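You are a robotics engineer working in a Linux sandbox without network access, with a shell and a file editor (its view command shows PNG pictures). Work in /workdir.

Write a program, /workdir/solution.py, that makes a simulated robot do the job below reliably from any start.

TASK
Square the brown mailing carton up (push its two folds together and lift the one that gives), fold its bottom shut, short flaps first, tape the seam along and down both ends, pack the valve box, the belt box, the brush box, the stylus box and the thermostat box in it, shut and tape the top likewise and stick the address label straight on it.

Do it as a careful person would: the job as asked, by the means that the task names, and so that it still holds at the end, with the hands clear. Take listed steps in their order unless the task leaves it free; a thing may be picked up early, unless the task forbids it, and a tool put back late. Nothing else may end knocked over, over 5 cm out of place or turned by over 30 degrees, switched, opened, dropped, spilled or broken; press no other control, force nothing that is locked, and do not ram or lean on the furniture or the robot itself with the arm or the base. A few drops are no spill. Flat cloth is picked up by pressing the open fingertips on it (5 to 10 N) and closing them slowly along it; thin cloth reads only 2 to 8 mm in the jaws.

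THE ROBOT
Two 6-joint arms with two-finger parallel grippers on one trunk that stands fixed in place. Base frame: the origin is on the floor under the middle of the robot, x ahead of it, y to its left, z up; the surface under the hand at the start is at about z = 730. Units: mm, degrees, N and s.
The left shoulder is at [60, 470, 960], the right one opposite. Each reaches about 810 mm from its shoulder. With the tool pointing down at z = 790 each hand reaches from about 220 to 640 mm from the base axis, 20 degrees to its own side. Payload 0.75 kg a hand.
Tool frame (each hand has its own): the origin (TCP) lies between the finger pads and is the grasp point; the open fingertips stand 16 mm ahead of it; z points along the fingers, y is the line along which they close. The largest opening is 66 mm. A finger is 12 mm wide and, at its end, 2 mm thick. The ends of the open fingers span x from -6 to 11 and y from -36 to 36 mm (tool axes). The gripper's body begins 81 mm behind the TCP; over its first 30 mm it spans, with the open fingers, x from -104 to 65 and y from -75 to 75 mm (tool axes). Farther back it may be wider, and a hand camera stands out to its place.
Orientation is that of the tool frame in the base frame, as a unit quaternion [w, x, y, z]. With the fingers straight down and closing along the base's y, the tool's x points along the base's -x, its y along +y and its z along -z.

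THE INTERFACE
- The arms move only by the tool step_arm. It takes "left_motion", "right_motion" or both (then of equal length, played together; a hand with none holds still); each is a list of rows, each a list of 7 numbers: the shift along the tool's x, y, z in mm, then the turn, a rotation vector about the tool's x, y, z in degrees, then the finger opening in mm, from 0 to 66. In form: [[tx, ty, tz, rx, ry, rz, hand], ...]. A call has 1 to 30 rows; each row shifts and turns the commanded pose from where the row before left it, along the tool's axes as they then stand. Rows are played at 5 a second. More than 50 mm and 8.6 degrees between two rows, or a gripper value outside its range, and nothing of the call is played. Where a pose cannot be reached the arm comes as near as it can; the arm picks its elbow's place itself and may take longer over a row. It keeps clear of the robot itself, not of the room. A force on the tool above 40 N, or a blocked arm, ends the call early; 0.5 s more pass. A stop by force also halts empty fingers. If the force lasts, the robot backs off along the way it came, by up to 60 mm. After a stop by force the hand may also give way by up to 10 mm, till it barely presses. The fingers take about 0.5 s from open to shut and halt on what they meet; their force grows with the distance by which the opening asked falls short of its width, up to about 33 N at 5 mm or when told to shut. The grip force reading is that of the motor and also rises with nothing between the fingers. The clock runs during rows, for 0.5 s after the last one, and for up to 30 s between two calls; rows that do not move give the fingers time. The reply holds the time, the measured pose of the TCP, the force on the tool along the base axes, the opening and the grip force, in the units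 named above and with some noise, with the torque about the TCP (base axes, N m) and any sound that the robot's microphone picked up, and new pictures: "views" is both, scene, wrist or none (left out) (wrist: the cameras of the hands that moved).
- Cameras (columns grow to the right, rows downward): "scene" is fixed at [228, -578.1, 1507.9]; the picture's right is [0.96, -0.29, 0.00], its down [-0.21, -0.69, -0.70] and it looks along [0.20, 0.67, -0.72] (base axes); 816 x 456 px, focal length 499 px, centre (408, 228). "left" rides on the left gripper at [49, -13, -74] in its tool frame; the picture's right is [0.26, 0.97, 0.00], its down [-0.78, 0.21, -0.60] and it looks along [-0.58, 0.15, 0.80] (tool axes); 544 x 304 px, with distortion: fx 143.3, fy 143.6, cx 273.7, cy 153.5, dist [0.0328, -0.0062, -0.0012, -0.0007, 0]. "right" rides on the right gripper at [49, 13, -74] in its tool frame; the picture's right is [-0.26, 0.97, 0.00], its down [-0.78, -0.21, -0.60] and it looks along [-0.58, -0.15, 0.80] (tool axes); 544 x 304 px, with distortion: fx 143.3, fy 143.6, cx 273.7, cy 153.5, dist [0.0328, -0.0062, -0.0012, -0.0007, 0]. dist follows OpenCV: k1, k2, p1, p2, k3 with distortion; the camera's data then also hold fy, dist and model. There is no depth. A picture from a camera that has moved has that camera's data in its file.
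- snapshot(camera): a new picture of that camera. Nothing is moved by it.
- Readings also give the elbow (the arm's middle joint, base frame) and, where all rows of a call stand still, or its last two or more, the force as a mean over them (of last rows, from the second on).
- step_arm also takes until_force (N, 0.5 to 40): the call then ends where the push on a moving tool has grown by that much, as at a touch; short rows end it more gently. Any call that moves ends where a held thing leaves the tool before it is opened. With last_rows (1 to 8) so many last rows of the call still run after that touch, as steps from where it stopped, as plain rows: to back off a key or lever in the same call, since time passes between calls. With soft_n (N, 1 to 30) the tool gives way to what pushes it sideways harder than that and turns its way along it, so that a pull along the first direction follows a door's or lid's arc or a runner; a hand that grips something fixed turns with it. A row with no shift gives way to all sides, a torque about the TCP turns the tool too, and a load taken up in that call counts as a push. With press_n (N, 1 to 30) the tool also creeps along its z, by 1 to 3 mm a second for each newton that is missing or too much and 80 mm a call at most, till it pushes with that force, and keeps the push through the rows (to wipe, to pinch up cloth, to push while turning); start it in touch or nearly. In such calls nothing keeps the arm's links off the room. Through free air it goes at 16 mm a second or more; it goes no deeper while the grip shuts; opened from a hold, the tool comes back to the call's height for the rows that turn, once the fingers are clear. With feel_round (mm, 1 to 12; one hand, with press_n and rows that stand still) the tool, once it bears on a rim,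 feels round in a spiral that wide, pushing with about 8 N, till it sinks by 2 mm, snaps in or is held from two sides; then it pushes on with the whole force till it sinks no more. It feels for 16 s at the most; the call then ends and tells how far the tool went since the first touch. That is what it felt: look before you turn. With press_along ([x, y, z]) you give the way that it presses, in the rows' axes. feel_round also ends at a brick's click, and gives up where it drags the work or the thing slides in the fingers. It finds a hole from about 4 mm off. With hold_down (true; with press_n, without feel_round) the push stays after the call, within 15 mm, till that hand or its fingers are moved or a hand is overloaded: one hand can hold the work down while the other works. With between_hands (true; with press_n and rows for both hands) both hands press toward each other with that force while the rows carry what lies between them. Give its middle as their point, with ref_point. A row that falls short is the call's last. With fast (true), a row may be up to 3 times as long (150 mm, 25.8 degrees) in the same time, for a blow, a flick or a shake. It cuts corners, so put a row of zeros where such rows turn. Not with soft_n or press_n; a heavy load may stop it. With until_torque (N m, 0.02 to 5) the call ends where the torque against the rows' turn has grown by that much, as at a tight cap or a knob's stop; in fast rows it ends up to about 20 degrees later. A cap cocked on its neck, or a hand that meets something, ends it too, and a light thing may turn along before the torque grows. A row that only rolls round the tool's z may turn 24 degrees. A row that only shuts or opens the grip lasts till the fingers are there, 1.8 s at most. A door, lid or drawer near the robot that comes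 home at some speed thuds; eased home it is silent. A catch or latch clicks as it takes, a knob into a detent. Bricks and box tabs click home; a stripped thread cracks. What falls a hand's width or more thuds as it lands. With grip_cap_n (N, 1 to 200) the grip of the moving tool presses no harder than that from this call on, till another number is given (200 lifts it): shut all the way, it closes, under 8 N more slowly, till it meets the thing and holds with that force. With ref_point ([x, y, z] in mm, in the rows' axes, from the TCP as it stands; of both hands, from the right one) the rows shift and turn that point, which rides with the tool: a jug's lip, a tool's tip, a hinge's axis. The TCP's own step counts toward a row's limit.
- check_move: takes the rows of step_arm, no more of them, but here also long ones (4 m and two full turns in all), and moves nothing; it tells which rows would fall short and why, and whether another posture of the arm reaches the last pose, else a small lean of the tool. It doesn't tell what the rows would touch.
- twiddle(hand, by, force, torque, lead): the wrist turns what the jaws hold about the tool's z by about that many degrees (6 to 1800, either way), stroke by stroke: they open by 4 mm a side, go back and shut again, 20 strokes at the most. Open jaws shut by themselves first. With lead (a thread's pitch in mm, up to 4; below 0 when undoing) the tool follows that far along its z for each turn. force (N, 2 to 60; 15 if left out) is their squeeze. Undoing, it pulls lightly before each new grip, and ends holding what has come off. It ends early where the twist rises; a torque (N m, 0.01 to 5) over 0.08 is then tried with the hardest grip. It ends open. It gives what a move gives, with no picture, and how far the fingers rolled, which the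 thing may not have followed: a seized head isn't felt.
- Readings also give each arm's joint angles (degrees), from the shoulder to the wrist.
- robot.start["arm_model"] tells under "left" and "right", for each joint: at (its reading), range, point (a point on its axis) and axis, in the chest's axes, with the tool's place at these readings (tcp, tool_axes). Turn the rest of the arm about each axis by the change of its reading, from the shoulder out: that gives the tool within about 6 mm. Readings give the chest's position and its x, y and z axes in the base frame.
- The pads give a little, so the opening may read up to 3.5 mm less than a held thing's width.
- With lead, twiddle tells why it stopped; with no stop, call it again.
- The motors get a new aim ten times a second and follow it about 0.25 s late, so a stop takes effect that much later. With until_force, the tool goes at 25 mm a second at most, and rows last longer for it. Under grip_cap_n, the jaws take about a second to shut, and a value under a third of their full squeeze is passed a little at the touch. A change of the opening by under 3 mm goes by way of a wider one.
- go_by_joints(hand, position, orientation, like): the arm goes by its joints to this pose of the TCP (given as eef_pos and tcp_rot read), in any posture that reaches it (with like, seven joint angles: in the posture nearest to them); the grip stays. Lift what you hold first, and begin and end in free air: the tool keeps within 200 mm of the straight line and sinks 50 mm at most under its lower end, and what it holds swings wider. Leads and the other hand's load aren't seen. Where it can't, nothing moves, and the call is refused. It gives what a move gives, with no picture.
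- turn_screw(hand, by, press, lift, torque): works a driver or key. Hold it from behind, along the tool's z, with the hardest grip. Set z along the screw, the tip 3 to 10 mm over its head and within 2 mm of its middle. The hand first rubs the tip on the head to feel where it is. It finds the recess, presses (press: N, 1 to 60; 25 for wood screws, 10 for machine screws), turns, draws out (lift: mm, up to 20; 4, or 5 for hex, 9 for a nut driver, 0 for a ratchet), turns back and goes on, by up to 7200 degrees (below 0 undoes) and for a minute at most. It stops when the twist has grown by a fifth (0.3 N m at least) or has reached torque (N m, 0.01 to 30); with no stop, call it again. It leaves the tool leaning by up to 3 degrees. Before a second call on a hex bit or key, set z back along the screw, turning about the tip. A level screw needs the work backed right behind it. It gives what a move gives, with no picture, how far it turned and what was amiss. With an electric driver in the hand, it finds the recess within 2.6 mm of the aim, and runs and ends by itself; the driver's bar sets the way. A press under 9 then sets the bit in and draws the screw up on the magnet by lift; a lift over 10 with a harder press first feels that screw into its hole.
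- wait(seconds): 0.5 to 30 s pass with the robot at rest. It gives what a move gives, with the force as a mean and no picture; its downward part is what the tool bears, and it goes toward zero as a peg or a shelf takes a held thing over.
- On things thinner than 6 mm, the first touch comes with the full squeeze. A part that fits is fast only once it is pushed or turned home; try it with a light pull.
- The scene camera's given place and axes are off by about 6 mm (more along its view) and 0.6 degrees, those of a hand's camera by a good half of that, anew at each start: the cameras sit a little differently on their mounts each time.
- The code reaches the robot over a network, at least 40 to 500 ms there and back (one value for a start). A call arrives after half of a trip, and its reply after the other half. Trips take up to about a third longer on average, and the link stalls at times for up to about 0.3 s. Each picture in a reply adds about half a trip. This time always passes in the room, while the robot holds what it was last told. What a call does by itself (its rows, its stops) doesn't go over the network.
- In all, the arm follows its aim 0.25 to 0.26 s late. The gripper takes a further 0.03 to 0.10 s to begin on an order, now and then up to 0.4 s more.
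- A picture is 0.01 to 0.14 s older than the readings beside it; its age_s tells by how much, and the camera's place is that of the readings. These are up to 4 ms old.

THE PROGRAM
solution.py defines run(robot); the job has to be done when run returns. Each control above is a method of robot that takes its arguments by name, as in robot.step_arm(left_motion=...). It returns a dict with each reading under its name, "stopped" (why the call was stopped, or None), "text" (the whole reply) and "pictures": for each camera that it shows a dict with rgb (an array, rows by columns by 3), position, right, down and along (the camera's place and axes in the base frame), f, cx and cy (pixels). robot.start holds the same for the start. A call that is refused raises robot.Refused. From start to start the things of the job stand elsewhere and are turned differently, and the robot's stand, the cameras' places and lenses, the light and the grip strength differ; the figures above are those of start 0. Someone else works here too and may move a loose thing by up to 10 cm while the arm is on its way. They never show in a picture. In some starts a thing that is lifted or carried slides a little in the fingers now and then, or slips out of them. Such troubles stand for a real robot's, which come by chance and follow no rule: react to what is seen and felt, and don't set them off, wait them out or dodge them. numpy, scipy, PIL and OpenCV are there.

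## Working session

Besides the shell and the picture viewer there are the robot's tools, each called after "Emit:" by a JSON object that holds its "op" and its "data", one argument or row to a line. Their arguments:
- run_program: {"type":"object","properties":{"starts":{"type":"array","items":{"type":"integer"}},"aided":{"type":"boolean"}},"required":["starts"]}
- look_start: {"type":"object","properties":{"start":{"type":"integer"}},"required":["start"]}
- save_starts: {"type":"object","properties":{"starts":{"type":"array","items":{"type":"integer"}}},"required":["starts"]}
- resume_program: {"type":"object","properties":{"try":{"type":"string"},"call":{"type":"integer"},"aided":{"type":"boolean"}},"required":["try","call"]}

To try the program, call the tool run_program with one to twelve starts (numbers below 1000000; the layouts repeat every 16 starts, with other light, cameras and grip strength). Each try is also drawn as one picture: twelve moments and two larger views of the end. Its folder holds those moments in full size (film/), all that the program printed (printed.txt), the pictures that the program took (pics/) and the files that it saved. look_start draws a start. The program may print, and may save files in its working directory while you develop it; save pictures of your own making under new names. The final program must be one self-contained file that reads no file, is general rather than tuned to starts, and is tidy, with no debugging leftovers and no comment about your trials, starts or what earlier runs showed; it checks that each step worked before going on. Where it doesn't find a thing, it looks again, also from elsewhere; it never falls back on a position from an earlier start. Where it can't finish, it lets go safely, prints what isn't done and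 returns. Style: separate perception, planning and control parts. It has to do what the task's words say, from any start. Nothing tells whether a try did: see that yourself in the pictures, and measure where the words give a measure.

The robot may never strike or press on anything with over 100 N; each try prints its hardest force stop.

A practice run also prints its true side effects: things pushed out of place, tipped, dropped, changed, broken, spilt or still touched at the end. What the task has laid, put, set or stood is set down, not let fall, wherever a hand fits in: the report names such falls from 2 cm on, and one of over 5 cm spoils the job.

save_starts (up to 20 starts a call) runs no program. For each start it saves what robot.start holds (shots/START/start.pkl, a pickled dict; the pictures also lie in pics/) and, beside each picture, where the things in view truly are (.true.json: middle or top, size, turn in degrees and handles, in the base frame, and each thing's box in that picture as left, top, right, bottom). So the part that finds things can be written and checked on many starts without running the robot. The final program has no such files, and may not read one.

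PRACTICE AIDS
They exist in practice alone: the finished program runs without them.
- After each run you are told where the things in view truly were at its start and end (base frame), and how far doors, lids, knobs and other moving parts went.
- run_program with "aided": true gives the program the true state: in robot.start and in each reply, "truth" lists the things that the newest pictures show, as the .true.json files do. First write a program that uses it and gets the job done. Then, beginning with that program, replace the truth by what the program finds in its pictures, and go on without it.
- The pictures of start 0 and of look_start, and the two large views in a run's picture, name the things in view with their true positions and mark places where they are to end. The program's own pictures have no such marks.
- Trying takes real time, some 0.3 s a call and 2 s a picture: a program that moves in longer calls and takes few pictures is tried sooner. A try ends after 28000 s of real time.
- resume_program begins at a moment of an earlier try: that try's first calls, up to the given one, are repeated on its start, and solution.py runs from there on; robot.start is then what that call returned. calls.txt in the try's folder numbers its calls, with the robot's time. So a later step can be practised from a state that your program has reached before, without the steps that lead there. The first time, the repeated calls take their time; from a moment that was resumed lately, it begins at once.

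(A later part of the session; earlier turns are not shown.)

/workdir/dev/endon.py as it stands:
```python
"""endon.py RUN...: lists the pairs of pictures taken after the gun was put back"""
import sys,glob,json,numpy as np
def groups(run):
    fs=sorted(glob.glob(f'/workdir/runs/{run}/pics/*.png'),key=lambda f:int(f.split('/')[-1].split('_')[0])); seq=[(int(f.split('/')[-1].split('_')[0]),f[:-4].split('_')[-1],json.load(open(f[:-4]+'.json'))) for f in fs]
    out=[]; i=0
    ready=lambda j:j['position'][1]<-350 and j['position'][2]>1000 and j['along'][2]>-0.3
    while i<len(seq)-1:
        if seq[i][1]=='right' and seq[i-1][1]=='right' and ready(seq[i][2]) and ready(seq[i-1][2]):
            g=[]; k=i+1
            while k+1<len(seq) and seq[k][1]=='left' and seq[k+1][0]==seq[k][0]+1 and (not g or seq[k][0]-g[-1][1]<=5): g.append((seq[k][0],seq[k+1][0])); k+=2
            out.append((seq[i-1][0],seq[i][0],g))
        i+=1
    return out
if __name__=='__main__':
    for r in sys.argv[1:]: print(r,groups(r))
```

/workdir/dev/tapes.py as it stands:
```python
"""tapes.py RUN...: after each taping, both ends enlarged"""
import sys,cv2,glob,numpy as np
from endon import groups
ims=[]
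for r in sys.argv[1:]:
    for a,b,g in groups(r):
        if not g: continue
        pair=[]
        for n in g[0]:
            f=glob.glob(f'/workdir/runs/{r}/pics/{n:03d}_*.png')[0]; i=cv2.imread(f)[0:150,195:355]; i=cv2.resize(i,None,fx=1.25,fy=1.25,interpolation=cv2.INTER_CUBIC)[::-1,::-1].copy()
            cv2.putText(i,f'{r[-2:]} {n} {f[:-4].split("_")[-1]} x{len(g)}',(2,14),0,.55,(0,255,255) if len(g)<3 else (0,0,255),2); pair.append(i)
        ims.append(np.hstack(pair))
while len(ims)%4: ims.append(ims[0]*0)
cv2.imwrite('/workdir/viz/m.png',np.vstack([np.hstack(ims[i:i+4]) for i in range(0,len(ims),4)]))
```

Emit:
{"op": "run_program", "data": {
  "starts": [99,103,104,105,106,107,108,109,110,111,112,115]
}}

```text
start 99: the program ran to its end; ended at 1251 s after 540 calls; force stops 0; side effects: none; picture: runs/084_start99/film.png
truly, at the start (base frame, mm): brown mailing carton middle [374.0, -16.0, 732.0], turned -67.0 degrees; valve box middle [319.0, 285.0, 758.0], turned -175.0 degrees; brown mailing carton inside top [333.0, -34.0, 813.0], turned -67.0 degrees; belt box middle [299.0, 400.0, 751.0], turned -175.0 degrees; brush box middle [441.0, 300.0, 753.0], turned -175.0 degrees; stylus box middle [398.0, 414.0, 750.0], turned -175.0 degrees; thermostat box middle [483.0, 406.0, 755.0], turned -175.0 degrees; address label middle [550.0, -310.0, 805.0], turned -97.0 degrees; brown mailing carton left bottom flap middle [282.0, -23.0, 738.0], turned to 0.0 degrees (shut 90.0, open 0.0); brown mailing carton front bottom flap middle [290.0, -52.0, 732.0], turned to 0.0 degrees (shut 90.0, open 0.0); brown mailing carton left wall middle [362.0, 11.0, 738.0], turned to 2.0 degrees (shut 90.0, open 0.0); brown mailing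 carton back bottom flap middle [353.0, -199.0, 741.0], turned to 0.0 degrees (shut 90.0, open 0.0); brown mailing carton back wall middle [437.0, -163.0, 741.0], turned to 178.0 degrees (shut 90.0, open 0.0); brown mailing carton left top flap middle [442.0, 46.0, 738.0], turned to 0.0 degrees (shut 90.0, open 0.0); brown mailing carton front top flap middle [458.0, 20.0, 732.0], turned to 0.0 degrees (shut 90.0, open 0.0); brown mailing carton back top flap middle [521.0, -127.0, 741.0], turned to 0.0 degrees (shut 90.0, open 0.0)
truly, at the end (base frame, mm): address label middle [322.0, 48.0, 835.0], turned 8.0 degrees; brown mailing carton left top flap middle [353.0, 131.0, 829.0], turned to 89.9 degrees (shut 90.0, open 0.0); red tape gun middle [431.0, -473.0, 759.0], turned 7.0 degrees; brown mailing carton left wall middle [346.0, 171.0, 782.0], turned to 87.7 degrees (shut 90.0, open 0.0); order board middle [391.0, 358.0, 734.0], turned 95.0 degrees
truly, parts that move: brown mailing carton left bottom flap turns from 90 (shut) to 0 (open) degrees: 0 at the start, 0 to 157.3 on the way, 89.7 at the end; brown mailing carton front bottom flap turns from 90 (shut) to 0 (open) degrees: 0 at the start, -48.8 to 90.7 on the way, 90 at the end; brown mailing carton left wall turns from 90 (shut) to 0 (open) degrees: 2 at the start, 2 to 135 on the way, 87.7 at the end; brown mailing carton back bottom flap turns from 90 (shut) to 0 (open) degrees: 0 at the start, -56.2 to 90.4 on the way, 90 at the end; brown mailing carton back wall turns from 90 (shut) to 0 (open) degrees: 178 at the start, 45 to 178 on the way, 92.3 at the end; brown mailing carton left top flap turns from 90 (shut) to 0 (open) degrees: 0 at the start, 0 to 130.9 on the way, 89.9 at the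 end; brown mailing carton front top flap turns from 90 (shut) to 0 (open) degrees: 0 at the start, -91.6 to 90.3 on the way, 90.2 at the end; brown mailing carton back top flap turns from 90 (shut) to 0 (open) degrees: 0 at the start, -93.3 to 90.3 on the way, 90.2 at the end
The carton is packed, taped and labelled.
real time 2233 s

start 103: the program ran to its end; ended at 1017 s after 515 calls; force stops 0; side effects: none; picture: runs/084_start103/film.png
truly, at the start (base frame, mm): brown mailing carton middle [490.0, 105.0, 732.0], turned -90.0 degrees; valve box middle [430.0, 458.0, 758.0], turned 98.0 degrees; brown mailing carton inside top [445.0, 105.0, 813.0], turned -90.0 degrees; belt box middle [543.0, 484.0, 751.0], turned 98.0 degrees; brush box middle [451.0, 337.0, 753.0], turned 98.0 degrees; stylus box middle [562.0, 386.0, 750.0], turned 98.0 degrees; thermostat box middle [559.0, 300.0, 755.0], turned 98.0 degrees; address label middle [659.0, -230.0, 805.0], turned -90.0 degrees; brown mailing carton back bottom flap middle [399.0, -55.0, 741.0], turned to 0.0 degrees (shut 90.0, open 0.0); brown mailing carton back wall middle [490.0, -55.0, 741.0], turned to 178.0 degrees (shut 90.0, open 0.0); order board middle [506.0, 390.0, 734.0], turned 8.0 degrees; brown mailing carton front bottom flap middle [399.0, 105.0, 732.0], turned to 0.0 degrees (shut 90.0, open 0.0); brown mailing carton left bottom flap middle [403.0, 135.0, 738.0], turned to 0.0 degrees (shut 90.0, open 0.0); brown mailing carton left wall middle [490.0, 135.0, 738.0], turned to 2.0 degrees (shut 90.0, open 0.0); brown mailing carton back top flap middle [581.0, -55.0, 741.0], turned to 0.0 degrees (shut 90.0, open 0.0); brown mailing carton left top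 flap middle [577.0, 135.0, 738.0], turned to 0.0 degrees (shut 90.0, open 0.0)
truly, at the end (base frame, mm): address label middle [337.0, 42.0, 835.0], turned 7.0 degrees; brown mailing carton left top flap middle [371.0, 118.0, 829.0], turned to 89.9 degrees (shut 90.0, open 0.0)
truly, parts that move: brown mailing carton back bottom flap turns from 90 (shut) to 0 (open) degrees: 0 at the start, -56 to 90.6 on the way, 90 at the end; brown mailing carton back wall turns from 90 (shut) to 0 (open) degrees: 178 at the start, 45 to 178 on the way, 92.3 at the end; brown mailing carton front bottom flap turns from 90 (shut) to 0 (open) degrees: 0 at the start, -46.5 to 91.1 on the way, 90 at the end; brown mailing carton left bottom flap turns from 90 (shut) to 0 (open) degrees: 0 at the start, 0 to 157.7 on the way, 89.7 at the end; brown mailing carton left wall turns from 90 (shut) to 0 (open) degrees: 2 at the start, 2 to 135 on the way, 87.7 at the end; brown mailing carton back top flap turns from 90 (shut) to 0 (open) degrees: 0 at the start, -92.8 to 90.3 on the way, 90.2 at the end; brown mailing carton left top flap turns from 90 (shut) to 0 (open) degrees: 0 at the start, 0 to 130.7 on the way, 89.9 at the end; brown mailing carton front top flap turns from 90 (shut) to 0 (open) degrees: 0 at the start, -92.3 to 90.4 on the way, 90.2 at the end
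The carton is packed, taped and labelled.
real time 1823 s

start 104: the program ran to its end; ended at 1045 s after 518 calls; force stops 0; side effects: thermostat box was let fall 5 cm into its place; picture: runs/084_start104/film.png
truly, at the start (base frame, mm): brown mailing carton middle [406.0, 18.0, 732.0], turned -87.0 degrees; valve box middle [535.0, 421.0, 758.0], turned 2.0 degrees; brown mailing carton inside top [362.0, 16.0, 813.0], turned -87.0 degrees; belt box middle [549.0, 306.0, 751.0], turned 2.0 degrees; brush box middle [412.0, 413.0, 753.0], turned 2.0 degrees; stylus box middle [449.0, 297.0, 750.0], turned 2.0 degrees; thermostat box middle [365.0, 309.0, 755.0], turned 2.0 degrees; address label middle [597.0, -277.0, 805.0], turned -92.0 degrees; brown mailing carton left bottom flap middle [317.0, 43.0, 738.0], turned to 0.0 degrees (shut 90.0, open 0.0); brown mailing carton front bottom flap middle [315.0, 13.0, 732.0], turned to 0.0 degrees (shut 90.0, open 0.0); brown mailing carton back bottom flap middle [325.0, -147.0, 741.0], turned to 0.0 degrees (shut 90.0, open 0.0); order board middle [459.0, 353.0, 734.0], turned -88.0 degrees; brown mailing carton left wall middle [404.0, 48.0, 738.0], turned to 2.0 degrees (shut 90.0, open 0.0); brown mailing carton back wall middle [416.0, -141.0, 741.0], turned to 178.0 degrees (shut 90.0, open 0.0); brown mailing carton right bottom flap middle [330.0, -177.0, 735.0], turned to -0.0 degrees (shut 90.0, open 0.0); brown mailing carton right wall middle [418.0, -171.0, 735.0], turned to 2.0 degrees (shut 90.0, open 0.0)
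truly, at the end (base frame, mm): brown mailing carton middle [445.0, 75.0, 782.0], turned -80.0 degrees; thermostat box middle [365.0, 300.0, 755.0], turned 9.0 degrees; address label middle [330.0, 47.0, 835.0], turned 10.0 degrees; brown mailing carton left top flap middle [354.0, 127.0, 829.0], turned to 89.9 degrees (shut 90.0, open 0.0); brown mailing carton left wall middle [346.0, 167.0, 782.0], turned to 87.7 degrees (shut 90.0, open 0.0)
truly, parts that move: brown mailing carton left bottom flap turns from 90 (shut) to 0 (open) degrees: 0 at the start, 0 to 157.4 on the way, 89.7 at the end; brown mailing carton front bottom flap turns from 90 (shut) to 0 (open) degrees: 0 at the start, -49.1 to 90.7 on the way, 90 at the end; brown mailing carton back bottom flap turns from 90 (shut) to 0 (open) degrees: 0 at the start, -57.5 to 90.4 on the way, 90 at the end; brown mailing carton left wall turns from 90 (shut) to 0 (open) degrees: 2 at the start, 2 to 111.6 on the way, 87.7 at the end; brown mailing carton back wall turns from 90 (shut) to 0 (open) degrees: 178 at the start, 45 to 178 on the way, 92.3 at the end; brown mailing carton right bottom flap turns from 90 (shut) to 0 (open) degrees: -0 at the start, -0 to 154 on the way, 89.7 at the end; brown mailing carton right wall turns from 90 (shut) to 0 (open) degrees: 2 at the start, 2 to 135 on the way, 87.7 at the end; brown mailing carton left top flap turns from 90 (shut) to 0 (open) degrees: 0 at the start, 0 to 130.7 on the way, 89.9 at the end
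Trouble with "pack the thermostat box": stopped in row 6 (left hand): the held thing left the tool; the commanded pose is now the measured one
The carton is packed, taped and labelled.
real time 1910 s

start 105: the program ran to its end; ended at 1209 s after 511 calls; force stops 0; side effects: none; picture: runs/084_start105/film.png
truly, at the start (base frame, mm): brown mailing carton middle [390.0, 55.0, 732.0], turned -90.0 degrees; valve box middle [315.0, 469.0, 758.0], turned 87.0 degrees; brown mailing carton inside top [345.0, 55.0, 813.0], turned -90.0 degrees; belt box middle [431.0, 473.0, 751.0], turned 87.0 degrees; brush box middle [313.0, 346.0, 753.0], turned 87.0 degrees; stylus box middle [431.0, 373.0, 750.0], turned 87.0 degrees; thermostat box middle [412.0, 290.0, 755.0], turned 87.0 degrees; address label middle [559.0, -280.0, 805.0], turned -90.0 degrees; order board middle [377.0, 388.0, 734.0], turned -3.0 degrees; brown mailing carton back bottom flap middle [299.0, -105.0, 741.0], turned to 0.0 degrees (shut 90.0, open 0.0); brown mailing carton front bottom flap middle [299.0, 55.0, 732.0], turned to 0.0 degrees (shut 90.0, open 0.0); brown mailing carton left bottom flap middle [303.0, 85.0, 738.0], turned to 0.0 degrees (shut 90.0, open 0.0); brown mailing carton back wall middle [390.0, -105.0, 741.0], turned to 178.0 degrees (shut 90.0, open 0.0); brown mailing carton left wall middle [390.0, 85.0, 738.0], turned to 2.0 degrees (shut 90.0, open 0.0); brown mailing carton back top flap middle [481.0, -105.0, 741.0], turned to 0.0 degrees (shut 90.0, open 0.0); brown mailing carton left top flap middle [477.0, 85.0, 738.0], turned to 0.0 degrees (shut 90.0, open 0.0)
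truly, at the end (base frame, mm): address label middle [311.0, 41.0, 835.0], turned 8.0 degrees; brown mailing carton left top flap middle [341.0, 116.0, 829.0], turned to 90.0 degrees (shut 90.0, open 0.0)
truly, parts that move: brown mailing carton back bottom flap turns from 90 (shut) to 0 (open) degrees: 0 at the start, -58.2 to 90.5 on the way, 90 at the end; brown mailing carton front bottom flap turns from 90 (shut) to 0 (open) degrees: 0 at the start, -55 to 90.8 on the way, 90 at the end; brown mailing carton left bottom flap turns from 90 (shut) to 0 (open) degrees: 0 at the start, 0 to 157.7 on the way, 89.7 at the end; brown mailing carton back wall turns from 90 (shut) to 0 (open) degrees: 178 at the start, 45 to 178 on the way, 92.4 at the end; brown mailing carton left wall turns from 90 (shut) to 0 (open) degrees: 2 at the start, 2 to 111.2 on the way, 87.6 at the end; brown mailing carton back top flap turns from 90 (shut) to 0 (open) degrees: 0 at the start, -94.8 to 90.3 on the way, 90.3 at the end; brown mailing carton left top flap turns from 90 (shut) to 0 (open) degrees: 0 at the start, 0 to 130.8 on the way, 90 at the end; brown mailing carton front top flap turns from 90 (shut) to 0 (open) degrees: 0 at the start, -91.8 to 90.3 on the way, 90.2 at the end
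Trouble with "pack the brush box": it has been moved
The carton is packed, taped and labelled.
real time 2141 s

start 106: the program ran to its end; ended at 1112 s after 537 calls; force stops 0; side effects: none; picture: runs/084_start106/film.png
truly, at the start (base frame, mm): brown mailing carton middle [490.0, 105.0, 732.0], turned -90.0 degrees; valve box middle [413.0, 364.0, 758.0], turned 170.0 degrees; brown mailing carton inside top [445.0, 105.0, 813.0], turned -90.0 degrees; belt box middle [423.0, 480.0, 751.0], turned 170.0 degrees; brush box middle [534.0, 346.0, 753.0], turned 170.0 degrees; stylus box middle [523.0, 467.0, 750.0], turned 170.0 degrees; thermostat box middle [603.0, 437.0, 755.0], turned 170.0 degrees; address label middle [659.0, -230.0, 805.0], turned -90.0 degrees; brown mailing carton back bottom flap middle [399.0, -55.0, 741.0], turned to 0.0 degrees (shut 90.0, open 0.0); brown mailing carton front bottom flap middle [399.0, 105.0, 732.0], turned to 0.0 degrees (shut 90.0, open 0.0); brown mailing carton left bottom flap middle [403.0, 135.0, 738.0], turned to 0.0 degrees (shut 90.0, open 0.0); brown mailing carton back wall middle [490.0, -55.0, 741.0], turned to 178.0 degrees (shut 90.0, open 0.0); order board middle [501.0, 415.0, 734.0], turned 80.0 degrees; brown mailing carton left wall middle [490.0, 135.0, 738.0], turned to 2.0 degrees (shut 90.0, open 0.0); brown mailing carton back top flap middle [581.0, -55.0, 741.0], turned to 0.0 degrees (shut 90.0, open 0.0); brown mailing carton front top flap middle [581.0, 105.0, 732.0], turned to 0.0 degrees (shut 90.0, open 0.0)
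truly, at the end (base frame, mm): brown mailing carton middle [453.0, 75.0, 782.0], turned -81.0 degrees; address label middle [336.0, 48.0, 835.0], turned 8.0 degrees; brown mailing carton left top flap middle [363.0, 130.0, 829.0], turned to 89.9 degrees (shut 90.0, open 0.0); brown mailing carton left wall middle [356.0, 170.0, 782.0], turned to 87.7 degrees (shut 90.0, open 0.0)
truly, parts that move: brown mailing carton back bottom flap turns from 90 (shut) to 0 (open) degrees: 0 at the start, -49.3 to 90.7 on the way, 90 at the end; brown mailing carton front bottom flap turns from 90 (shut) to 0 (open) degrees: 0 at the start, -46.5 to 91 on the way, 90 at the end; brown mailing carton left bottom flap turns from 90 (shut) to 0 (open) degrees: 0 at the start, 0 to 157.1 on the way, 89.7 at the end; brown mailing carton back wall turns from 90 (shut) to 0 (open) degrees: 178 at the start, 45 to 178 on the way, 92.3 at the end; brown mailing carton left wall turns from 90 (shut) to 0 (open) degrees: 2 at the start, 2 to 135 on the way, 87.7 at the end; brown mailing carton back top flap turns from 90 (shut) to 0 (open) degrees: 0 at the start, -91.8 to 90.3 on the way, 90.2 at the end; brown mailing carton front top flap turns from 90 (shut) to 0 (open) degrees: 0 at the start, -95.6 to 90.3 on the way, 90.2 at the end; brown mailing carton left top flap turns from 90 (shut) to 0 (open) degrees: 0 at the start, 0 to 130.8 on the way, 89.9 at the end
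The carton is packed, taped and labelled.
real time 2012 s

start 107: the program ran to its end; ended at 1036 s after 501 calls; force stops 0; side effects: none; picture: runs/084_start107/film.png
truly, at the start (base frame, mm): brown mailing carton middle [437.0, 1.0, 732.0], turned -123.0 degrees; valve box middle [432.0, 454.0, 758.0], turned 16.0 degrees; brown mailing carton inside top [400.0, 25.0, 813.0], turned -123.0 degrees; belt box middle [475.0, 346.0, 751.0], turned 16.0 degrees; brush box middle [315.0, 416.0, 753.0], turned 16.0 degrees; stylus box middle [380.0, 313.0, 750.0], turned 16.0 degrees; thermostat box middle [295.0, 303.0, 755.0], turned 16.0 degrees; address label middle [550.0, -327.0, 805.0], turned -91.0 degrees; brown mailing carton back bottom flap middle [273.0, -82.0, 741.0], turned to 0.0 degrees (shut 90.0, open 0.0); brown mailing carton right bottom flap middle [260.0, -110.0, 735.0], turned to -0.0 degrees (shut 90.0, open 0.0); order board middle [376.0, 369.0, 734.0], turned -74.0 degrees; brown mailing carton back wall middle [349.0, -133.0, 741.0], turned to 178.0 degrees (shut 90.0, open 0.0); brown mailing carton front bottom flap middle [361.0, 51.0, 732.0], turned to 0.0 degrees (shut 90.0, open 0.0); brown mailing carton left bottom flap middle [381.0, 74.0, 738.0], turned to 0.0 degrees (shut 90.0, open 0.0); brown mailing carton right wall middle [333.0, -158.0, 735.0], turned to 2.0 degrees (shut 90.0, open 0.0); brown mailing carton left wall middle [454.0, 26.0, 738.0], turned to 2.0 degrees (shut 90.0, open 0.0)
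truly, at the end (base frame, mm): brown mailing carton middle [434.0, 71.0, 782.0], turned -80.0 degrees; address label middle [314.0, 50.0, 835.0], turned 9.0 degrees; brown mailing carton left top flap middle [343.0, 125.0, 829.0], turned to 90.0 degrees (shut 90.0, open 0.0); brown mailing carton left wall middle [335.0, 164.0, 782.0], turned to 87.7 degrees (shut 90.0, open 0.0); order board middle [376.0, 369.0, 734.0], turned -74.0 degrees; red tape gun middle [445.0, -483.0, 759.0], turned -14.0 degrees
truly, parts that move: brown mailing carton back bottom flap turns from 90 (shut) to 0 (open) degrees: 0 at the start, -54.6 to 90.5 on the way, 90 at the end; brown mailing carton right bottom flap turns from 90 (shut) to 0 (open) degrees: -0 at the start, -0 to 153.6 on the way, 89.8 at the end; brown mailing carton back wall turns from 90 (shut) to 0 (open) degrees: 178 at the start, 45 to 178 on the way, 92.3 at the end; brown mailing carton front bottom flap turns from 90 (shut) to 0 (open) degrees: 0 at the start, -48.5 to 91 on the way, 90 at the end; brown mailing carton left bottom flap turns from 90 (shut) to 0 (open) degrees: 0 at the start, 0 to 157.3 on the way, 89.7 at the end; brown mailing carton right wall turns from 90 (shut) to 0 (open) degrees: 2 at the start, 2 to 135 on the way, 87.7 at the end; brown mailing carton left wall turns from 90 (shut) to 0 (open) degrees: 2 at the start, 2 to 111.4 on the way, 87.7 at the end; brown mailing carton back top flap turns from 90 (shut) to 0 (open) degrees: 0 at the start, -95.7 to 90.3 on the way, 90.3 at the end
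The carton is packed, taped and labelled.
real time 1878 s

start 108: the program ran to its end; ended at 1042 s after 512 calls; force stops 0; side effects: none; picture: runs/084_start108/film.png
truly, at the start (base frame, mm): brown mailing carton middle [310.0, 18.0, 732.0], turned -94.0 degrees; valve box middle [422.0, 444.0, 758.0], turned 11.0 degrees; brown mailing carton inside top [266.0, 21.0, 813.0], turned -94.0 degrees; belt box middle [453.0, 332.0, 751.0], turned 11.0 degrees; brush box middle [302.0, 418.0, 753.0], turned 11.0 degrees; stylus box middle [356.0, 309.0, 750.0], turned 11.0 degrees; thermostat box middle [270.0, 308.0, 755.0], turned 11.0 degrees; address label middle [492.0, -262.0, 805.0], turned -95.0 degrees; brown mailing carton left wall middle [312.0, 48.0, 738.0], turned to 2.0 degrees (shut 90.0, open 0.0); brown mailing carton left bottom flap middle [225.0, 54.0, 738.0], turned to 0.0 degrees (shut 90.0, open 0.0); brown mailing carton front bottom flap middle [219.0, 24.0, 732.0], turned to 0.0 degrees (shut 90.0, open 0.0); brown mailing carton left top flap middle [399.0, 43.0, 738.0], turned to 0.0 degrees (shut 90.0, open 0.0); brown mailing carton front top flap middle [401.0, 12.0, 732.0], turned to 0.0 degrees (shut 90.0, open 0.0); brown mailing carton back wall middle [300.0, -141.0, 741.0], turned to 178.0 degrees (shut 90.0, open 0.0); brown mailing carton back bottom flap middle [208.0, -135.0, 741.0], turned to 0.0 degrees (shut 90.0, open 0.0); brown mailing carton back top flap middle [391.0, -147.0, 741.0], turned to 0.0 degrees (shut 90.0, open 0.0)
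truly, at the end (base frame, mm): brown mailing carton middle [425.0, 72.0, 782.0], turned -92.0 degrees; address label middle [306.0, 72.0, 835.0], turned -1.0 degrees; brown mailing carton left top flap middle [346.0, 143.0, 829.0], turned to 89.9 degrees (shut 90.0, open 0.0); brown mailing carton left wall middle [346.0, 183.0, 782.0], turned to 87.6 degrees (shut 90.0, open 0.0); red tape gun middle [351.0, -446.0, 759.0], turned -5.0 degrees; order board middle [357.0, 365.0, 734.0], turned -79.0 degrees
truly, parts that move: brown mailing carton left wall turns from 90 (shut) to 0 (open) degrees: 2 at the start, 2 to 135 on the way, 87.6 at the end; brown mailing carton left bottom flap turns from 90 (shut) to 0 (open) degrees: 0 at the start, 0 to 157.5 on the way, 89.7 at the end; brown mailing carton front bottom flap turns from 90 (shut) to 0 (open) degrees: 0 at the start, -51.1 to 90.6 on the way, 90 at the end; brown mailing carton left top flap turns from 90 (shut) to 0 (open) degrees: 0 at the start, 0 to 130.8 on the way, 89.9 at the end; brown mailing carton front top flap turns from 90 (shut) to 0 (open) degrees: 0 at the start, -92.6 to 90.3 on the way, 90.2 at the end; brown mailing carton back wall turns from 90 (shut) to 0 (open) degrees: 178 at the start, 45 to 178 on the way, 92.4 at the end; brown mailing carton back bottom flap turns from 90 (shut) to 0 (open) degrees: 0 at the start, -58.5 to 90.4 on the way, 90 at the end; brown mailing carton back top flap turns from 90 (shut) to 0 (open) degrees: 0 at the start, -92.6 to 90.3 on the way, 90.2 at the end
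Trouble with "pack the belt box": it has been moved
The carton is packed, taped and labelled.
real time 1912 s

start 109: the program ran to its end; ended at 1094 s after 506 calls; force stops 0; side effects: none; picture: runs/084_start109/film.png
truly, at the start (base frame, mm): valve box middle [414.0, 308.0, 758.0], turned 171.0 degrees; brown mailing carton inside top [433.0, 62.0, 813.0], turned -99.0 degrees; belt box middle [421.0, 424.0, 751.0], turned 171.0 degrees; brush box middle [536.0, 293.0, 753.0], turned 171.0 degrees; stylus box middle [521.0, 414.0, 750.0], turned 171.0 degrees; thermostat box middle [602.0, 386.0, 755.0], turned 171.0 degrees; address label middle [639.0, -279.0, 805.0], turned -88.0 degrees; brown mailing carton back bottom flap middle [363.0, -89.0, 741.0], turned to 0.0 degrees (shut 90.0, open 0.0); brown mailing carton back wall middle [453.0, -103.0, 741.0], turned to 178.0 degrees (shut 90.0, open 0.0); brown mailing carton front bottom flap middle [387.0, 69.0, 732.0], turned to 0.0 degrees (shut 90.0, open 0.0); brown mailing carton left bottom flap middle [395.0, 98.0, 738.0], turned to 0.0 degrees (shut 90.0, open 0.0); brown mailing carton left wall middle [481.0, 85.0, 738.0], turned to 2.0 degrees (shut 90.0, open 0.0); order board middle [501.0, 361.0, 734.0], turned 81.0 degrees; brown mailing carton back top flap middle [543.0, -117.0, 741.0], turned to 0.0 degrees (shut 90.0, open 0.0); brown mailing carton front top flap middle [567.0, 41.0, 732.0], turned to 0.0 degrees (shut 90.0, open 0.0); brown mailing carton left top flap middle [568.0, 72.0, 738.0], turned to 0.0 degrees (shut 90.0, open 0.0)
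truly, at the end (base frame, mm): brown mailing carton middle [462.0, 69.0, 782.0], turned -84.0 degrees; address label middle [344.0, 56.0, 835.0], turned 6.0 degrees; brown mailing carton left top flap middle [374.0, 128.0, 829.0], turned to 89.9 degrees (shut 90.0, open 0.0); brown mailing carton left wall middle [368.0, 168.0, 782.0], turned to 87.7 degrees (shut 90.0, open 0.0)
truly, parts that move: brown mailing carton back bottom flap turns from 90 (shut) to 0 (open) degrees: 0 at the start, -58.3 to 90.5 on the way, 90 at the end; brown mailing carton back wall turns from 90 (shut) to 0 (open) degrees: 178 at the start, 45 to 178 on the way, 92.3 at the end; brown mailing carton front bottom flap turns from 90 (shut) to 0 (open) degrees: 0 at the start, -54.4 to 91.1 on the way, 90 at the end; brown mailing carton left bottom flap turns from 90 (shut) to 0 (open) degrees: 0 at the start, 0 to 158.2 on the way, 89.7 at the end; brown mailing carton left wall turns from 90 (shut) to 0 (open) degrees: 2 at the start, 2 to 110.4 on the way, 87.7 at the end; brown mailing carton back top flap turns from 90 (shut) to 0 (open) degrees: 0 at the start, -92.7 to 90.3 on the way, 90.2 at the end; brown mailing carton front top flap turns from 90 (shut) to 0 (open) degrees: 0 at the start, -89.5 to 90.3 on the way, 90.2 at the end; brown mailing carton left top flap turns from 90 (shut) to 0 (open) degrees: 0 at the start, 0 to 130.7 on the way, 89.9 at the end
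The carton is packed, taped and labelled.
real time 1982 s

start 110: the program ran to its end; ended at 1050 s after 560 calls; force stops 0; side effects: none; picture: runs/084_start110/film.png
truly, at the start (base frame, mm): brown mailing carton middle [412.0, 54.0, 732.0], turned -71.0 degrees; valve box middle [489.0, 398.0, 758.0], turned -3.0 degrees; brown mailing carton inside top [370.0, 39.0, 813.0], turned -71.0 degrees; belt box middle [494.0, 281.0, 751.0], turned -3.0 degrees; brush box middle [366.0, 400.0, 753.0], turned -3.0 degrees; stylus box middle [394.0, 281.0, 750.0], turned -3.0 degrees; thermostat box middle [310.0, 300.0, 755.0], turned -3.0 degrees; address label middle [543.0, -273.0, 805.0], turned -85.0 degrees; brown mailing carton back bottom flap middle [378.0, -127.0, 741.0], turned to 0.0 degrees (shut 90.0, open 0.0); order board middle [408.0, 335.0, 734.0], turned -93.0 degrees; brown mailing carton front bottom flap middle [326.0, 24.0, 732.0], turned to 0.0 degrees (shut 90.0, open 0.0); brown mailing carton left bottom flap middle [320.0, 54.0, 738.0], turned to 0.0 degrees (shut 90.0, open 0.0); brown mailing carton back wall middle [464.0, -97.0, 741.0], turned to 178.0 degrees (shut 90.0, open 0.0); brown mailing carton right bottom flap middle [391.0, -154.0, 735.0], turned to -0.0 degrees (shut 90.0, open 0.0); brown mailing carton left wall middle [402.0, 82.0, 738.0], turned to 2.0 degrees (shut 90.0, open 0.0); brown mailing carton right wall middle [474.0, -126.0, 735.0], turned to 2.0 degrees (shut 90.0, open 0.0)
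truly, at the end (base frame, mm): brown mailing carton middle [428.0, 63.0, 782.0], turned -85.0 degrees; address label middle [308.0, 52.0, 836.0], turned 4.0 degrees; brown mailing carton left top flap middle [342.0, 123.0, 829.0], turned to 90.0 degrees (shut 90.0, open 0.0); brown mailing carton left wall middle [337.0, 164.0, 782.0], turned to 87.7 degrees (shut 90.0, open 0.0)
truly, parts that move: brown mailing carton back bottom flap turns from 90 (shut) to 0 (open) degrees: 0 at the start, -57 to 90.4 on the way, 90 at the end; brown mailing carton front bottom flap turns from 90 (shut) to 0 (open) degrees: 0 at the start, -48.4 to 90.6 on the way, 90 at the end; brown mailing carton left bottom flap turns from 90 (shut) to 0 (open) degrees: 0 at the start, 0 to 157.1 on the way, 89.7 at the end; brown mailing carton back wall turns from 90 (shut) to 0 (open) degrees: 178 at the start, 45 to 178 on the way, 92.3 at the end; brown mailing carton right bottom flap turns from 90 (shut) to 0 (open) degrees: -0 at the start, -0 to 153.8 on the way, 89.7 at the end; brown mailing carton left wall turns from 90 (shut) to 0 (open) degrees: 2 at the start, 2 to 111.5 on the way, 87.7 at the end; brown mailing carton right wall turns from 90 (shut) to 0 (open) degrees: 2 at the start, 2 to 135 on the way, 87.7 at the end; brown mailing carton left top flap turns from 90 (shut) to 0 (open) degrees: 0 at the start, 0 to 130.8 on the way, 90 at the end
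Trouble with "pack the brush box": it does not lie right in the fingers
The carton is packed, taped and labelled.
real time 1934 s

start 111: the program ran to its end; ended at 1220 s after 537 calls; force stops 0; side effects: none; picture: runs/084_start111/film.png
truly, at the start (base frame, mm): brown mailing carton middle [316.0, 78.0, 732.0], turned -95.0 degrees; valve box middle [355.0, 464.0, 758.0], turned 87.0 degrees; brown mailing carton inside top [271.0, 82.0, 813.0], turned -95.0 degrees; belt box middle [472.0, 468.0, 751.0], turned 87.0 degrees; brush box middle [353.0, 341.0, 753.0], turned 87.0 degrees; stylus box middle [471.0, 368.0, 750.0], turned 87.0 degrees; thermostat box middle [452.0, 285.0, 755.0], turned 87.0 degrees; address label middle [509.0, -280.0, 805.0], turned -90.0 degrees; brown mailing carton back wall middle [301.0, -81.0, 741.0], turned to 178.0 degrees (shut 90.0, open 0.0); brown mailing carton front top flap middle [407.0, 70.0, 732.0], turned to 0.0 degrees (shut 90.0, open 0.0); brown mailing carton back top flap middle [392.0, -89.0, 741.0], turned to 0.0 degrees (shut 90.0, open 0.0); brown mailing carton left wall middle [318.0, 108.0, 738.0], turned to 2.0 degrees (shut 90.0, open 0.0); brown mailing carton left top flap middle [406.0, 100.0, 738.0], turned to 0.0 degrees (shut 90.0, open 0.0); brown mailing carton front bottom flap middle [225.0, 87.0, 732.0], turned to 0.0 degrees (shut 90.0, open 0.0); brown mailing carton back bottom flap middle [210.0, -73.0, 741.0], turned to 0.0 degrees (shut 90.0, open 0.0); brown mailing carton left bottom flap middle [231.0, 116.0, 738.0], turned to 0.0 degrees (shut 90.0, open 0.0)
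truly, at the end (base frame, mm): brown mailing carton middle [422.0, 57.0, 782.0], turned -88.0 degrees; address label middle [304.0, 46.0, 835.0], turned 2.0 degrees; brown mailing carton left top flap middle [340.0, 122.0, 829.0], turned to 89.9 degrees (shut 90.0, open 0.0)
truly, parts that move: brown mailing carton back wall turns from 90 (shut) to 0 (open) degrees: 178 at the start, 45 to 178 on the way, 92.3 at the end; brown mailing carton front top flap turns from 90 (shut) to 0 (open) degrees: 0 at the start, -95.5 to 90.3 on the way, 90.2 at the end; brown mailing carton back top flap turns from 90 (shut) to 0 (open) degrees: 0 at the start, -95 to 90.3 on the way, 90.2 at the end; brown mailing carton left wall turns from 90 (shut) to 0 (open) degrees: 2 at the start, 2 to 135 on the way, 87.7 at the end; brown mailing carton left top flap turns from 90 (shut) to 0 (open) degrees: 0 at the start, 0 to 130.8 on the way, 89.9 at the end; brown mailing carton front bottom flap turns from 90 (shut) to 0 (open) degrees: 0 at the start, -48.5 to 90.9 on the way, 90 at the end; brown mailing carton back bottom flap turns from 90 (shut) to 0 (open) degrees: 0 at the start, -54.2 to 90.5 on the way, 90 at the end; brown mailing carton left bottom flap turns from 90 (shut) to 0 (open) degrees: 0 at the start, 0 to 157.2 on the way, 89.7 at the end
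The carton is packed, taped and labelled.
real time 2215 s

start 112: the program ran to its end; ended at 1077 s after 558 calls; force stops 0; side effects: none; picture: runs/084_start112/film.png
truly, at the start (base frame, mm): brown mailing carton middle [394.0, 5.0, 732.0], turned -94.0 degrees; valve box middle [498.0, 416.0, 758.0], turned -32.0 degrees; brown mailing carton inside top [350.0, 8.0, 813.0], turned -94.0 degrees; belt box middle [445.0, 312.0, 751.0], turned -32.0 degrees; brush box middle [391.0, 477.0, 753.0], turned -32.0 degrees; stylus box middle [358.0, 361.0, 750.0], turned -32.0 degrees; thermostat box middle [294.0, 418.0, 755.0], turned -32.0 degrees; address label middle [545.0, -254.0, 805.0], turned -104.0 degrees; order board middle [397.0, 401.0, 734.0], turned -122.0 degrees; brown mailing carton front bottom flap middle [303.0, 11.0, 732.0], turned to 0.0 degrees (shut 90.0, open 0.0); brown mailing carton left bottom flap middle [309.0, 41.0, 738.0], turned to 0.0 degrees (shut 90.0, open 0.0); brown mailing carton back bottom flap middle [292.0, -149.0, 741.0], turned to 0.0 degrees (shut 90.0, open 0.0); brown mailing carton left wall middle [396.0, 35.0, 738.0], turned to 2.0 degrees (shut 90.0, open 0.0); brown mailing carton back wall middle [383.0, -155.0, 741.0], turned to 178.0 degrees (shut 90.0, open 0.0); brown mailing carton left top flap middle [483.0, 29.0, 738.0], turned to 0.0 degrees (shut 90.0, open 0.0); brown mailing carton front top flap middle [485.0, -1.0, 732.0], turned to 0.0 degrees (shut 90.0, open 0.0)
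truly, at the end (base frame, mm): address label middle [319.0, 52.0, 835.0], turned 5.0 degrees; brown mailing carton left top flap middle [350.0, 132.0, 829.0], turned to 90.0 degrees (shut 90.0, open 0.0); brown mailing carton left wall middle [345.0, 173.0, 782.0], turned to 87.7 degrees (shut 90.0, open 0.0); order board middle [397.0, 401.0, 734.0], turned -122.0 degrees
truly, parts that move: brown mailing carton front bottom flap turns from 90 (shut) to 0 (open) degrees: 0 at the start, -52.5 to 90.7 on the way, 90 at the end; brown mailing carton left bottom flap turns from 90 (shut) to 0 (open) degrees: 0 at the start, 0 to 156.6 on the way, 89.7 at the end; brown mailing carton back bottom flap turns from 90 (shut) to 0 (open) degrees: 0 at the start, -61.3 to 90.4 on the way, 90 at the end; brown mailing carton left wall turns from 90 (shut) to 0 (open) degrees: 2 at the start, 2 to 135 on the way, 87.7 at the end; brown mailing carton back wall turns from 90 (shut) to 0 (open) degrees: 178 at the start, 45 to 178 on the way, 92.3 at the end; brown mailing carton left top flap turns from 90 (shut) to 0 (open) degrees: 0 at the start, 0 to 130.7 on the way, 90 at the end; brown mailing carton front top flap turns from 90 (shut) to 0 (open) degrees: 0 at the start, -95.4 to 90.3 on the way, 90.2 at the end; brown mailing carton back top flap turns from 90 (shut) to 0 (open) degrees: 0 at the start, -92 to 90.3 on the way, 90.2 at the end
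Trouble with "pack the thermostat box": it has been moved
The carton is packed, taped and labelled.
real time 1972 s

start 115: the program ran to its end; ended at 1067 s after 531 calls; force stops 0; side effects: none; picture: runs/084_start115/film.png
truly, at the start (base frame, mm): brown mailing carton middle [374.0, -16.0, 732.0], turned -67.0 degrees; valve box middle [319.0, 285.0, 758.0], turned -175.0 degrees; brown mailing carton inside top [333.0, -34.0, 813.0], turned -67.0 degrees; belt box middle [299.0, 400.0, 751.0], turned -175.0 degrees; brush box middle [441.0, 300.0, 753.0], turned -175.0 degrees; stylus box middle [398.0, 414.0, 750.0], turned -175.0 degrees; thermostat box middle [483.0, 406.0, 755.0], turned -175.0 degrees; address label middle [550.0, -310.0, 805.0], turned -97.0 degrees; brown mailing carton left bottom flap middle [282.0, -23.0, 738.0], turned to 0.0 degrees (shut 90.0, open 0.0); brown mailing carton front bottom flap middle [290.0, -52.0, 732.0], turned to 0.0 degrees (shut 90.0, open 0.0); brown mailing carton left wall middle [362.0, 11.0, 738.0], turned to 2.0 degrees (shut 90.0, open 0.0); order board middle [391.0, 358.0, 734.0], turned 95.0 degrees; brown mailing carton back bottom flap middle [353.0, -199.0, 741.0], turned to 0.0 degrees (shut 90.0, open 0.0); brown mailing carton left top flap middle [442.0, 46.0, 738.0], turned to 0.0 degrees (shut 90.0, open 0.0); brown mailing carton back wall middle [437.0, -163.0, 741.0], turned to 178.0 degrees (shut 90.0, open 0.0); brown mailing carton front top flap middle [458.0, 20.0, 732.0], turned to 0.0 degrees (shut 90.0, open 0.0)
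truly, at the end (base frame, mm): brown mailing carton middle [436.0, 76.0, 782.0], turned -84.0 degrees; address label middle [319.0, 52.0, 835.0], turned 7.0 degrees; brown mailing carton left top flap middle [349.0, 135.0, 829.0], turned to 90.0 degrees (shut 90.0, open 0.0); red tape gun middle [432.0, -474.0, 759.0], turned 7.0 degrees; brown mailing carton left wall middle [343.0, 175.0, 782.0], turned to 87.6 degrees (shut 90.0, open 0.0)
truly, parts that move: brown mailing carton left bottom flap turns from 90 (shut) to 0 (open) degrees: 0 at the start, 0 to 157.2 on the way, 89.7 at the end; brown mailing carton front bottom flap turns from 90 (shut) to 0 (open) degrees: 0 at the start, -48.4 to 90.7 on the way, 90 at the end; brown mailing carton left wall turns from 90 (shut) to 0 (open) degrees: 2 at the start, 2 to 135 on the way, 87.6 at the end; brown mailing carton back bottom flap turns from 90 (shut) to 0 (open) degrees: 0 at the start, -55.7 to 90.5 on the way, 90 at the end; brown mailing carton left top flap turns from 90 (shut) to 0 (open) degrees: 0 at the start, 0 to 130.8 on the way, 90 at the end; brown mailing carton back wall turns from 90 (shut) to 0 (open) degrees: 178 at the start, 45 to 178 on the way, 92.4 at the end; brown mailing carton front top flap turns from 90 (shut) to 0 (open) degrees: 0 at the start, -94.2 to 90.3 on the way, 90.2 at the end; brown mailing carton back top flap turns from 90 (shut) to 0 (open) degrees: 0 at the start, -95 to 90.3 on the way, 90.2 at the end
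The carton is packed, taped and labelled.
real time 1965 s
```

```bash
cp /workdir/solution_final.py /workdir/solution.py; cd /workdir/dev; S="99 103 104 105 106 107 108 109 110 111 112 115"; timeout 20 python3 tapes.py $(for s in $S; do echo 083_start$s; done); cp ../viz/m.png ../viz/t083.png; cat > t99.py <<'E'
import glob,cv2,numpy as np
A=[]
for s in (99,103,104,105,106,107,108,109,110,111,112,115):
    fs=sorted(glob.glob(f'/workdir/runs/083_start{s}/pics/*.png'),key=lambda f:int(f.split('/')[-1].split('_')[0]))
    i=cv2.resize(cv2.imread(fs[-1])[0:170,170:390],None,fx=1.7,fy=1.7,interpolation=cv2.INTER_CUBIC)[::-1,::-1].copy(); cv2.putText(i,f'{s}',(2,14),0,.55,(0,255,255),2); A.append(i)
cv2.imwrite('/workdir/viz/l083.png',np.vstack([np.hstack(A[i:i+4]) for i in range(0,12,4)]))
E
timeout 20 python3 t99.py; cmp ../solution.py ../solution_final.py && echo final in place
```

```text
final in place
Traceback (most recent call last):
  File "/workdir/dev/tapes.py", line 14, in <module>
    cv2.imwrite('/workdir/viz/m.png',np.vstack([np.hstack(ims[i:i+4]) for i in range(0,len(ims),4)]))
                                     ~~~~~~~~~^^^^^^^^^^^^^^^^^^^^^^^^^^^^^^^^^^^^^^^^^^^^^^^^^^^^^^
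    return _nx.concatenate(arrs, 0, dtype=dtype, casting=casting)
           ~~~~~~~~~~~~~~~^^^^^^^^^^^^^^^^^^^^^^^^^^^^^^^^^^^^^^^
ValueError: need at least one array to concatenate
Traceback (most recent call last):
  File "/workdir/dev/t99.py", line 5, in <module>
    i=cv2.resize(cv2.imread(fs[-1])[0:170,170:390],None,fx=1.7,fy=1.7,interpolation=cv2.INTER_CUBIC)[::-1,::-1].copy(); cv2.putText(i,f'{s}',(2,14),0,.55,(0,255,255),2); A.append(i)
                            ~~^^^^
IndexError: list index out of range
```

View /workdir/viz/t083.png

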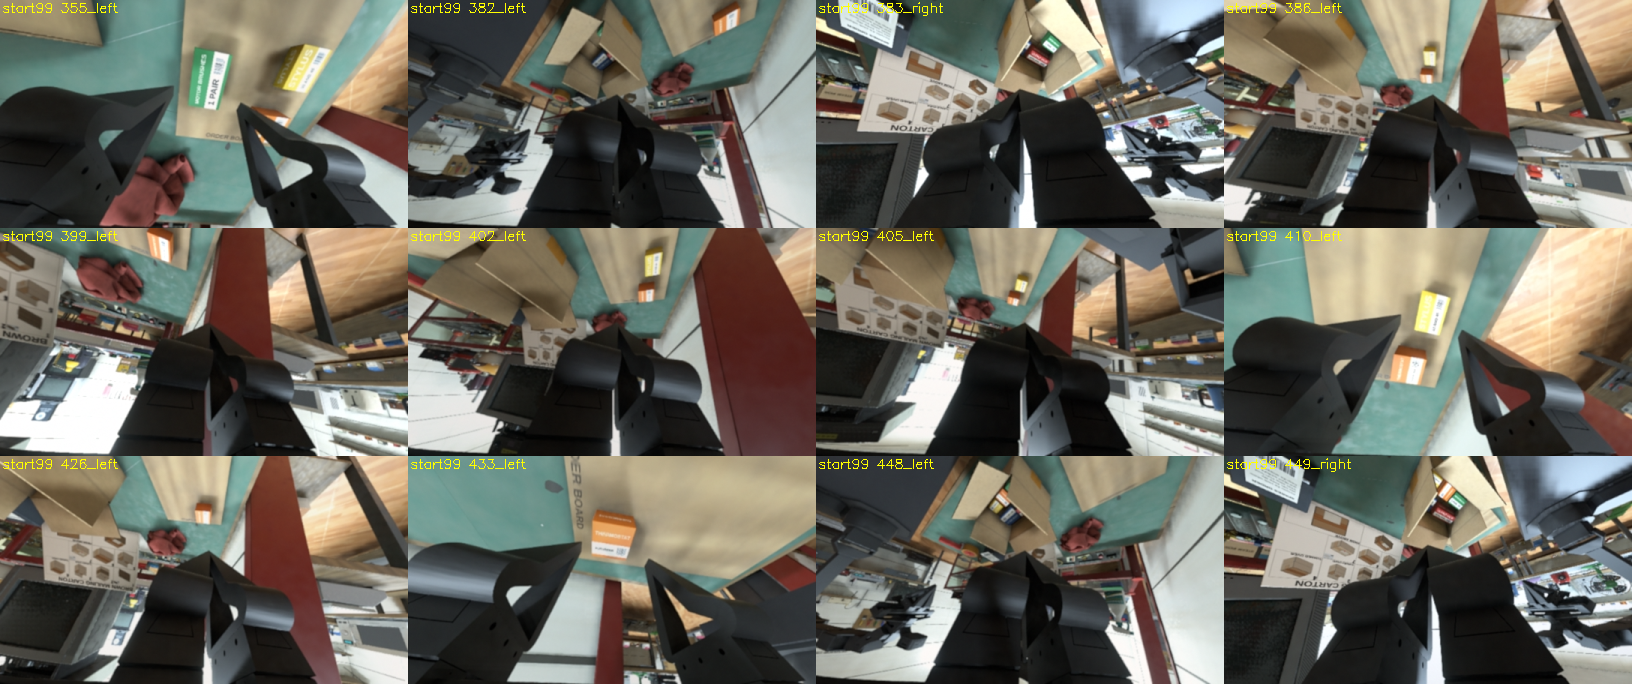

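View /workdir/viz/l083.png

```text
The path /workdir/viz/l083.png does not exist. Please provide a valid path.
```

```bash
cd /workdir/dev; S="99 103 104 105 106 107 108 109 110 111 112 115"; timeout 15 python3 tapes.py $(for s in $S; do echo 084_start$s; done); cp ../viz/m.png ../viz/t084.png; sed -i 's/083/084/g' t99.py; timeout 15 python3 t99.py; ls ../runs/084_start104/pics | grep png | sort -n | sed -n 52,72p | paste -sd' '; cmp ../solution.py ../solution_final.py && echo final in place; pgrep -af "sleep 2700"
```

```text
298_left.png 303_left.png 319_left.png 324_left.png 339_left.png 344_left.png 359_left.png 365_left.png 377_left.png 380_left.png 381_right.png 395_left.png 396_right.png 406_left.png 407_right.png 423_left.png 424_right.png 437_left.png 438_right.png 445_right.png 448_right.png
final in place
```

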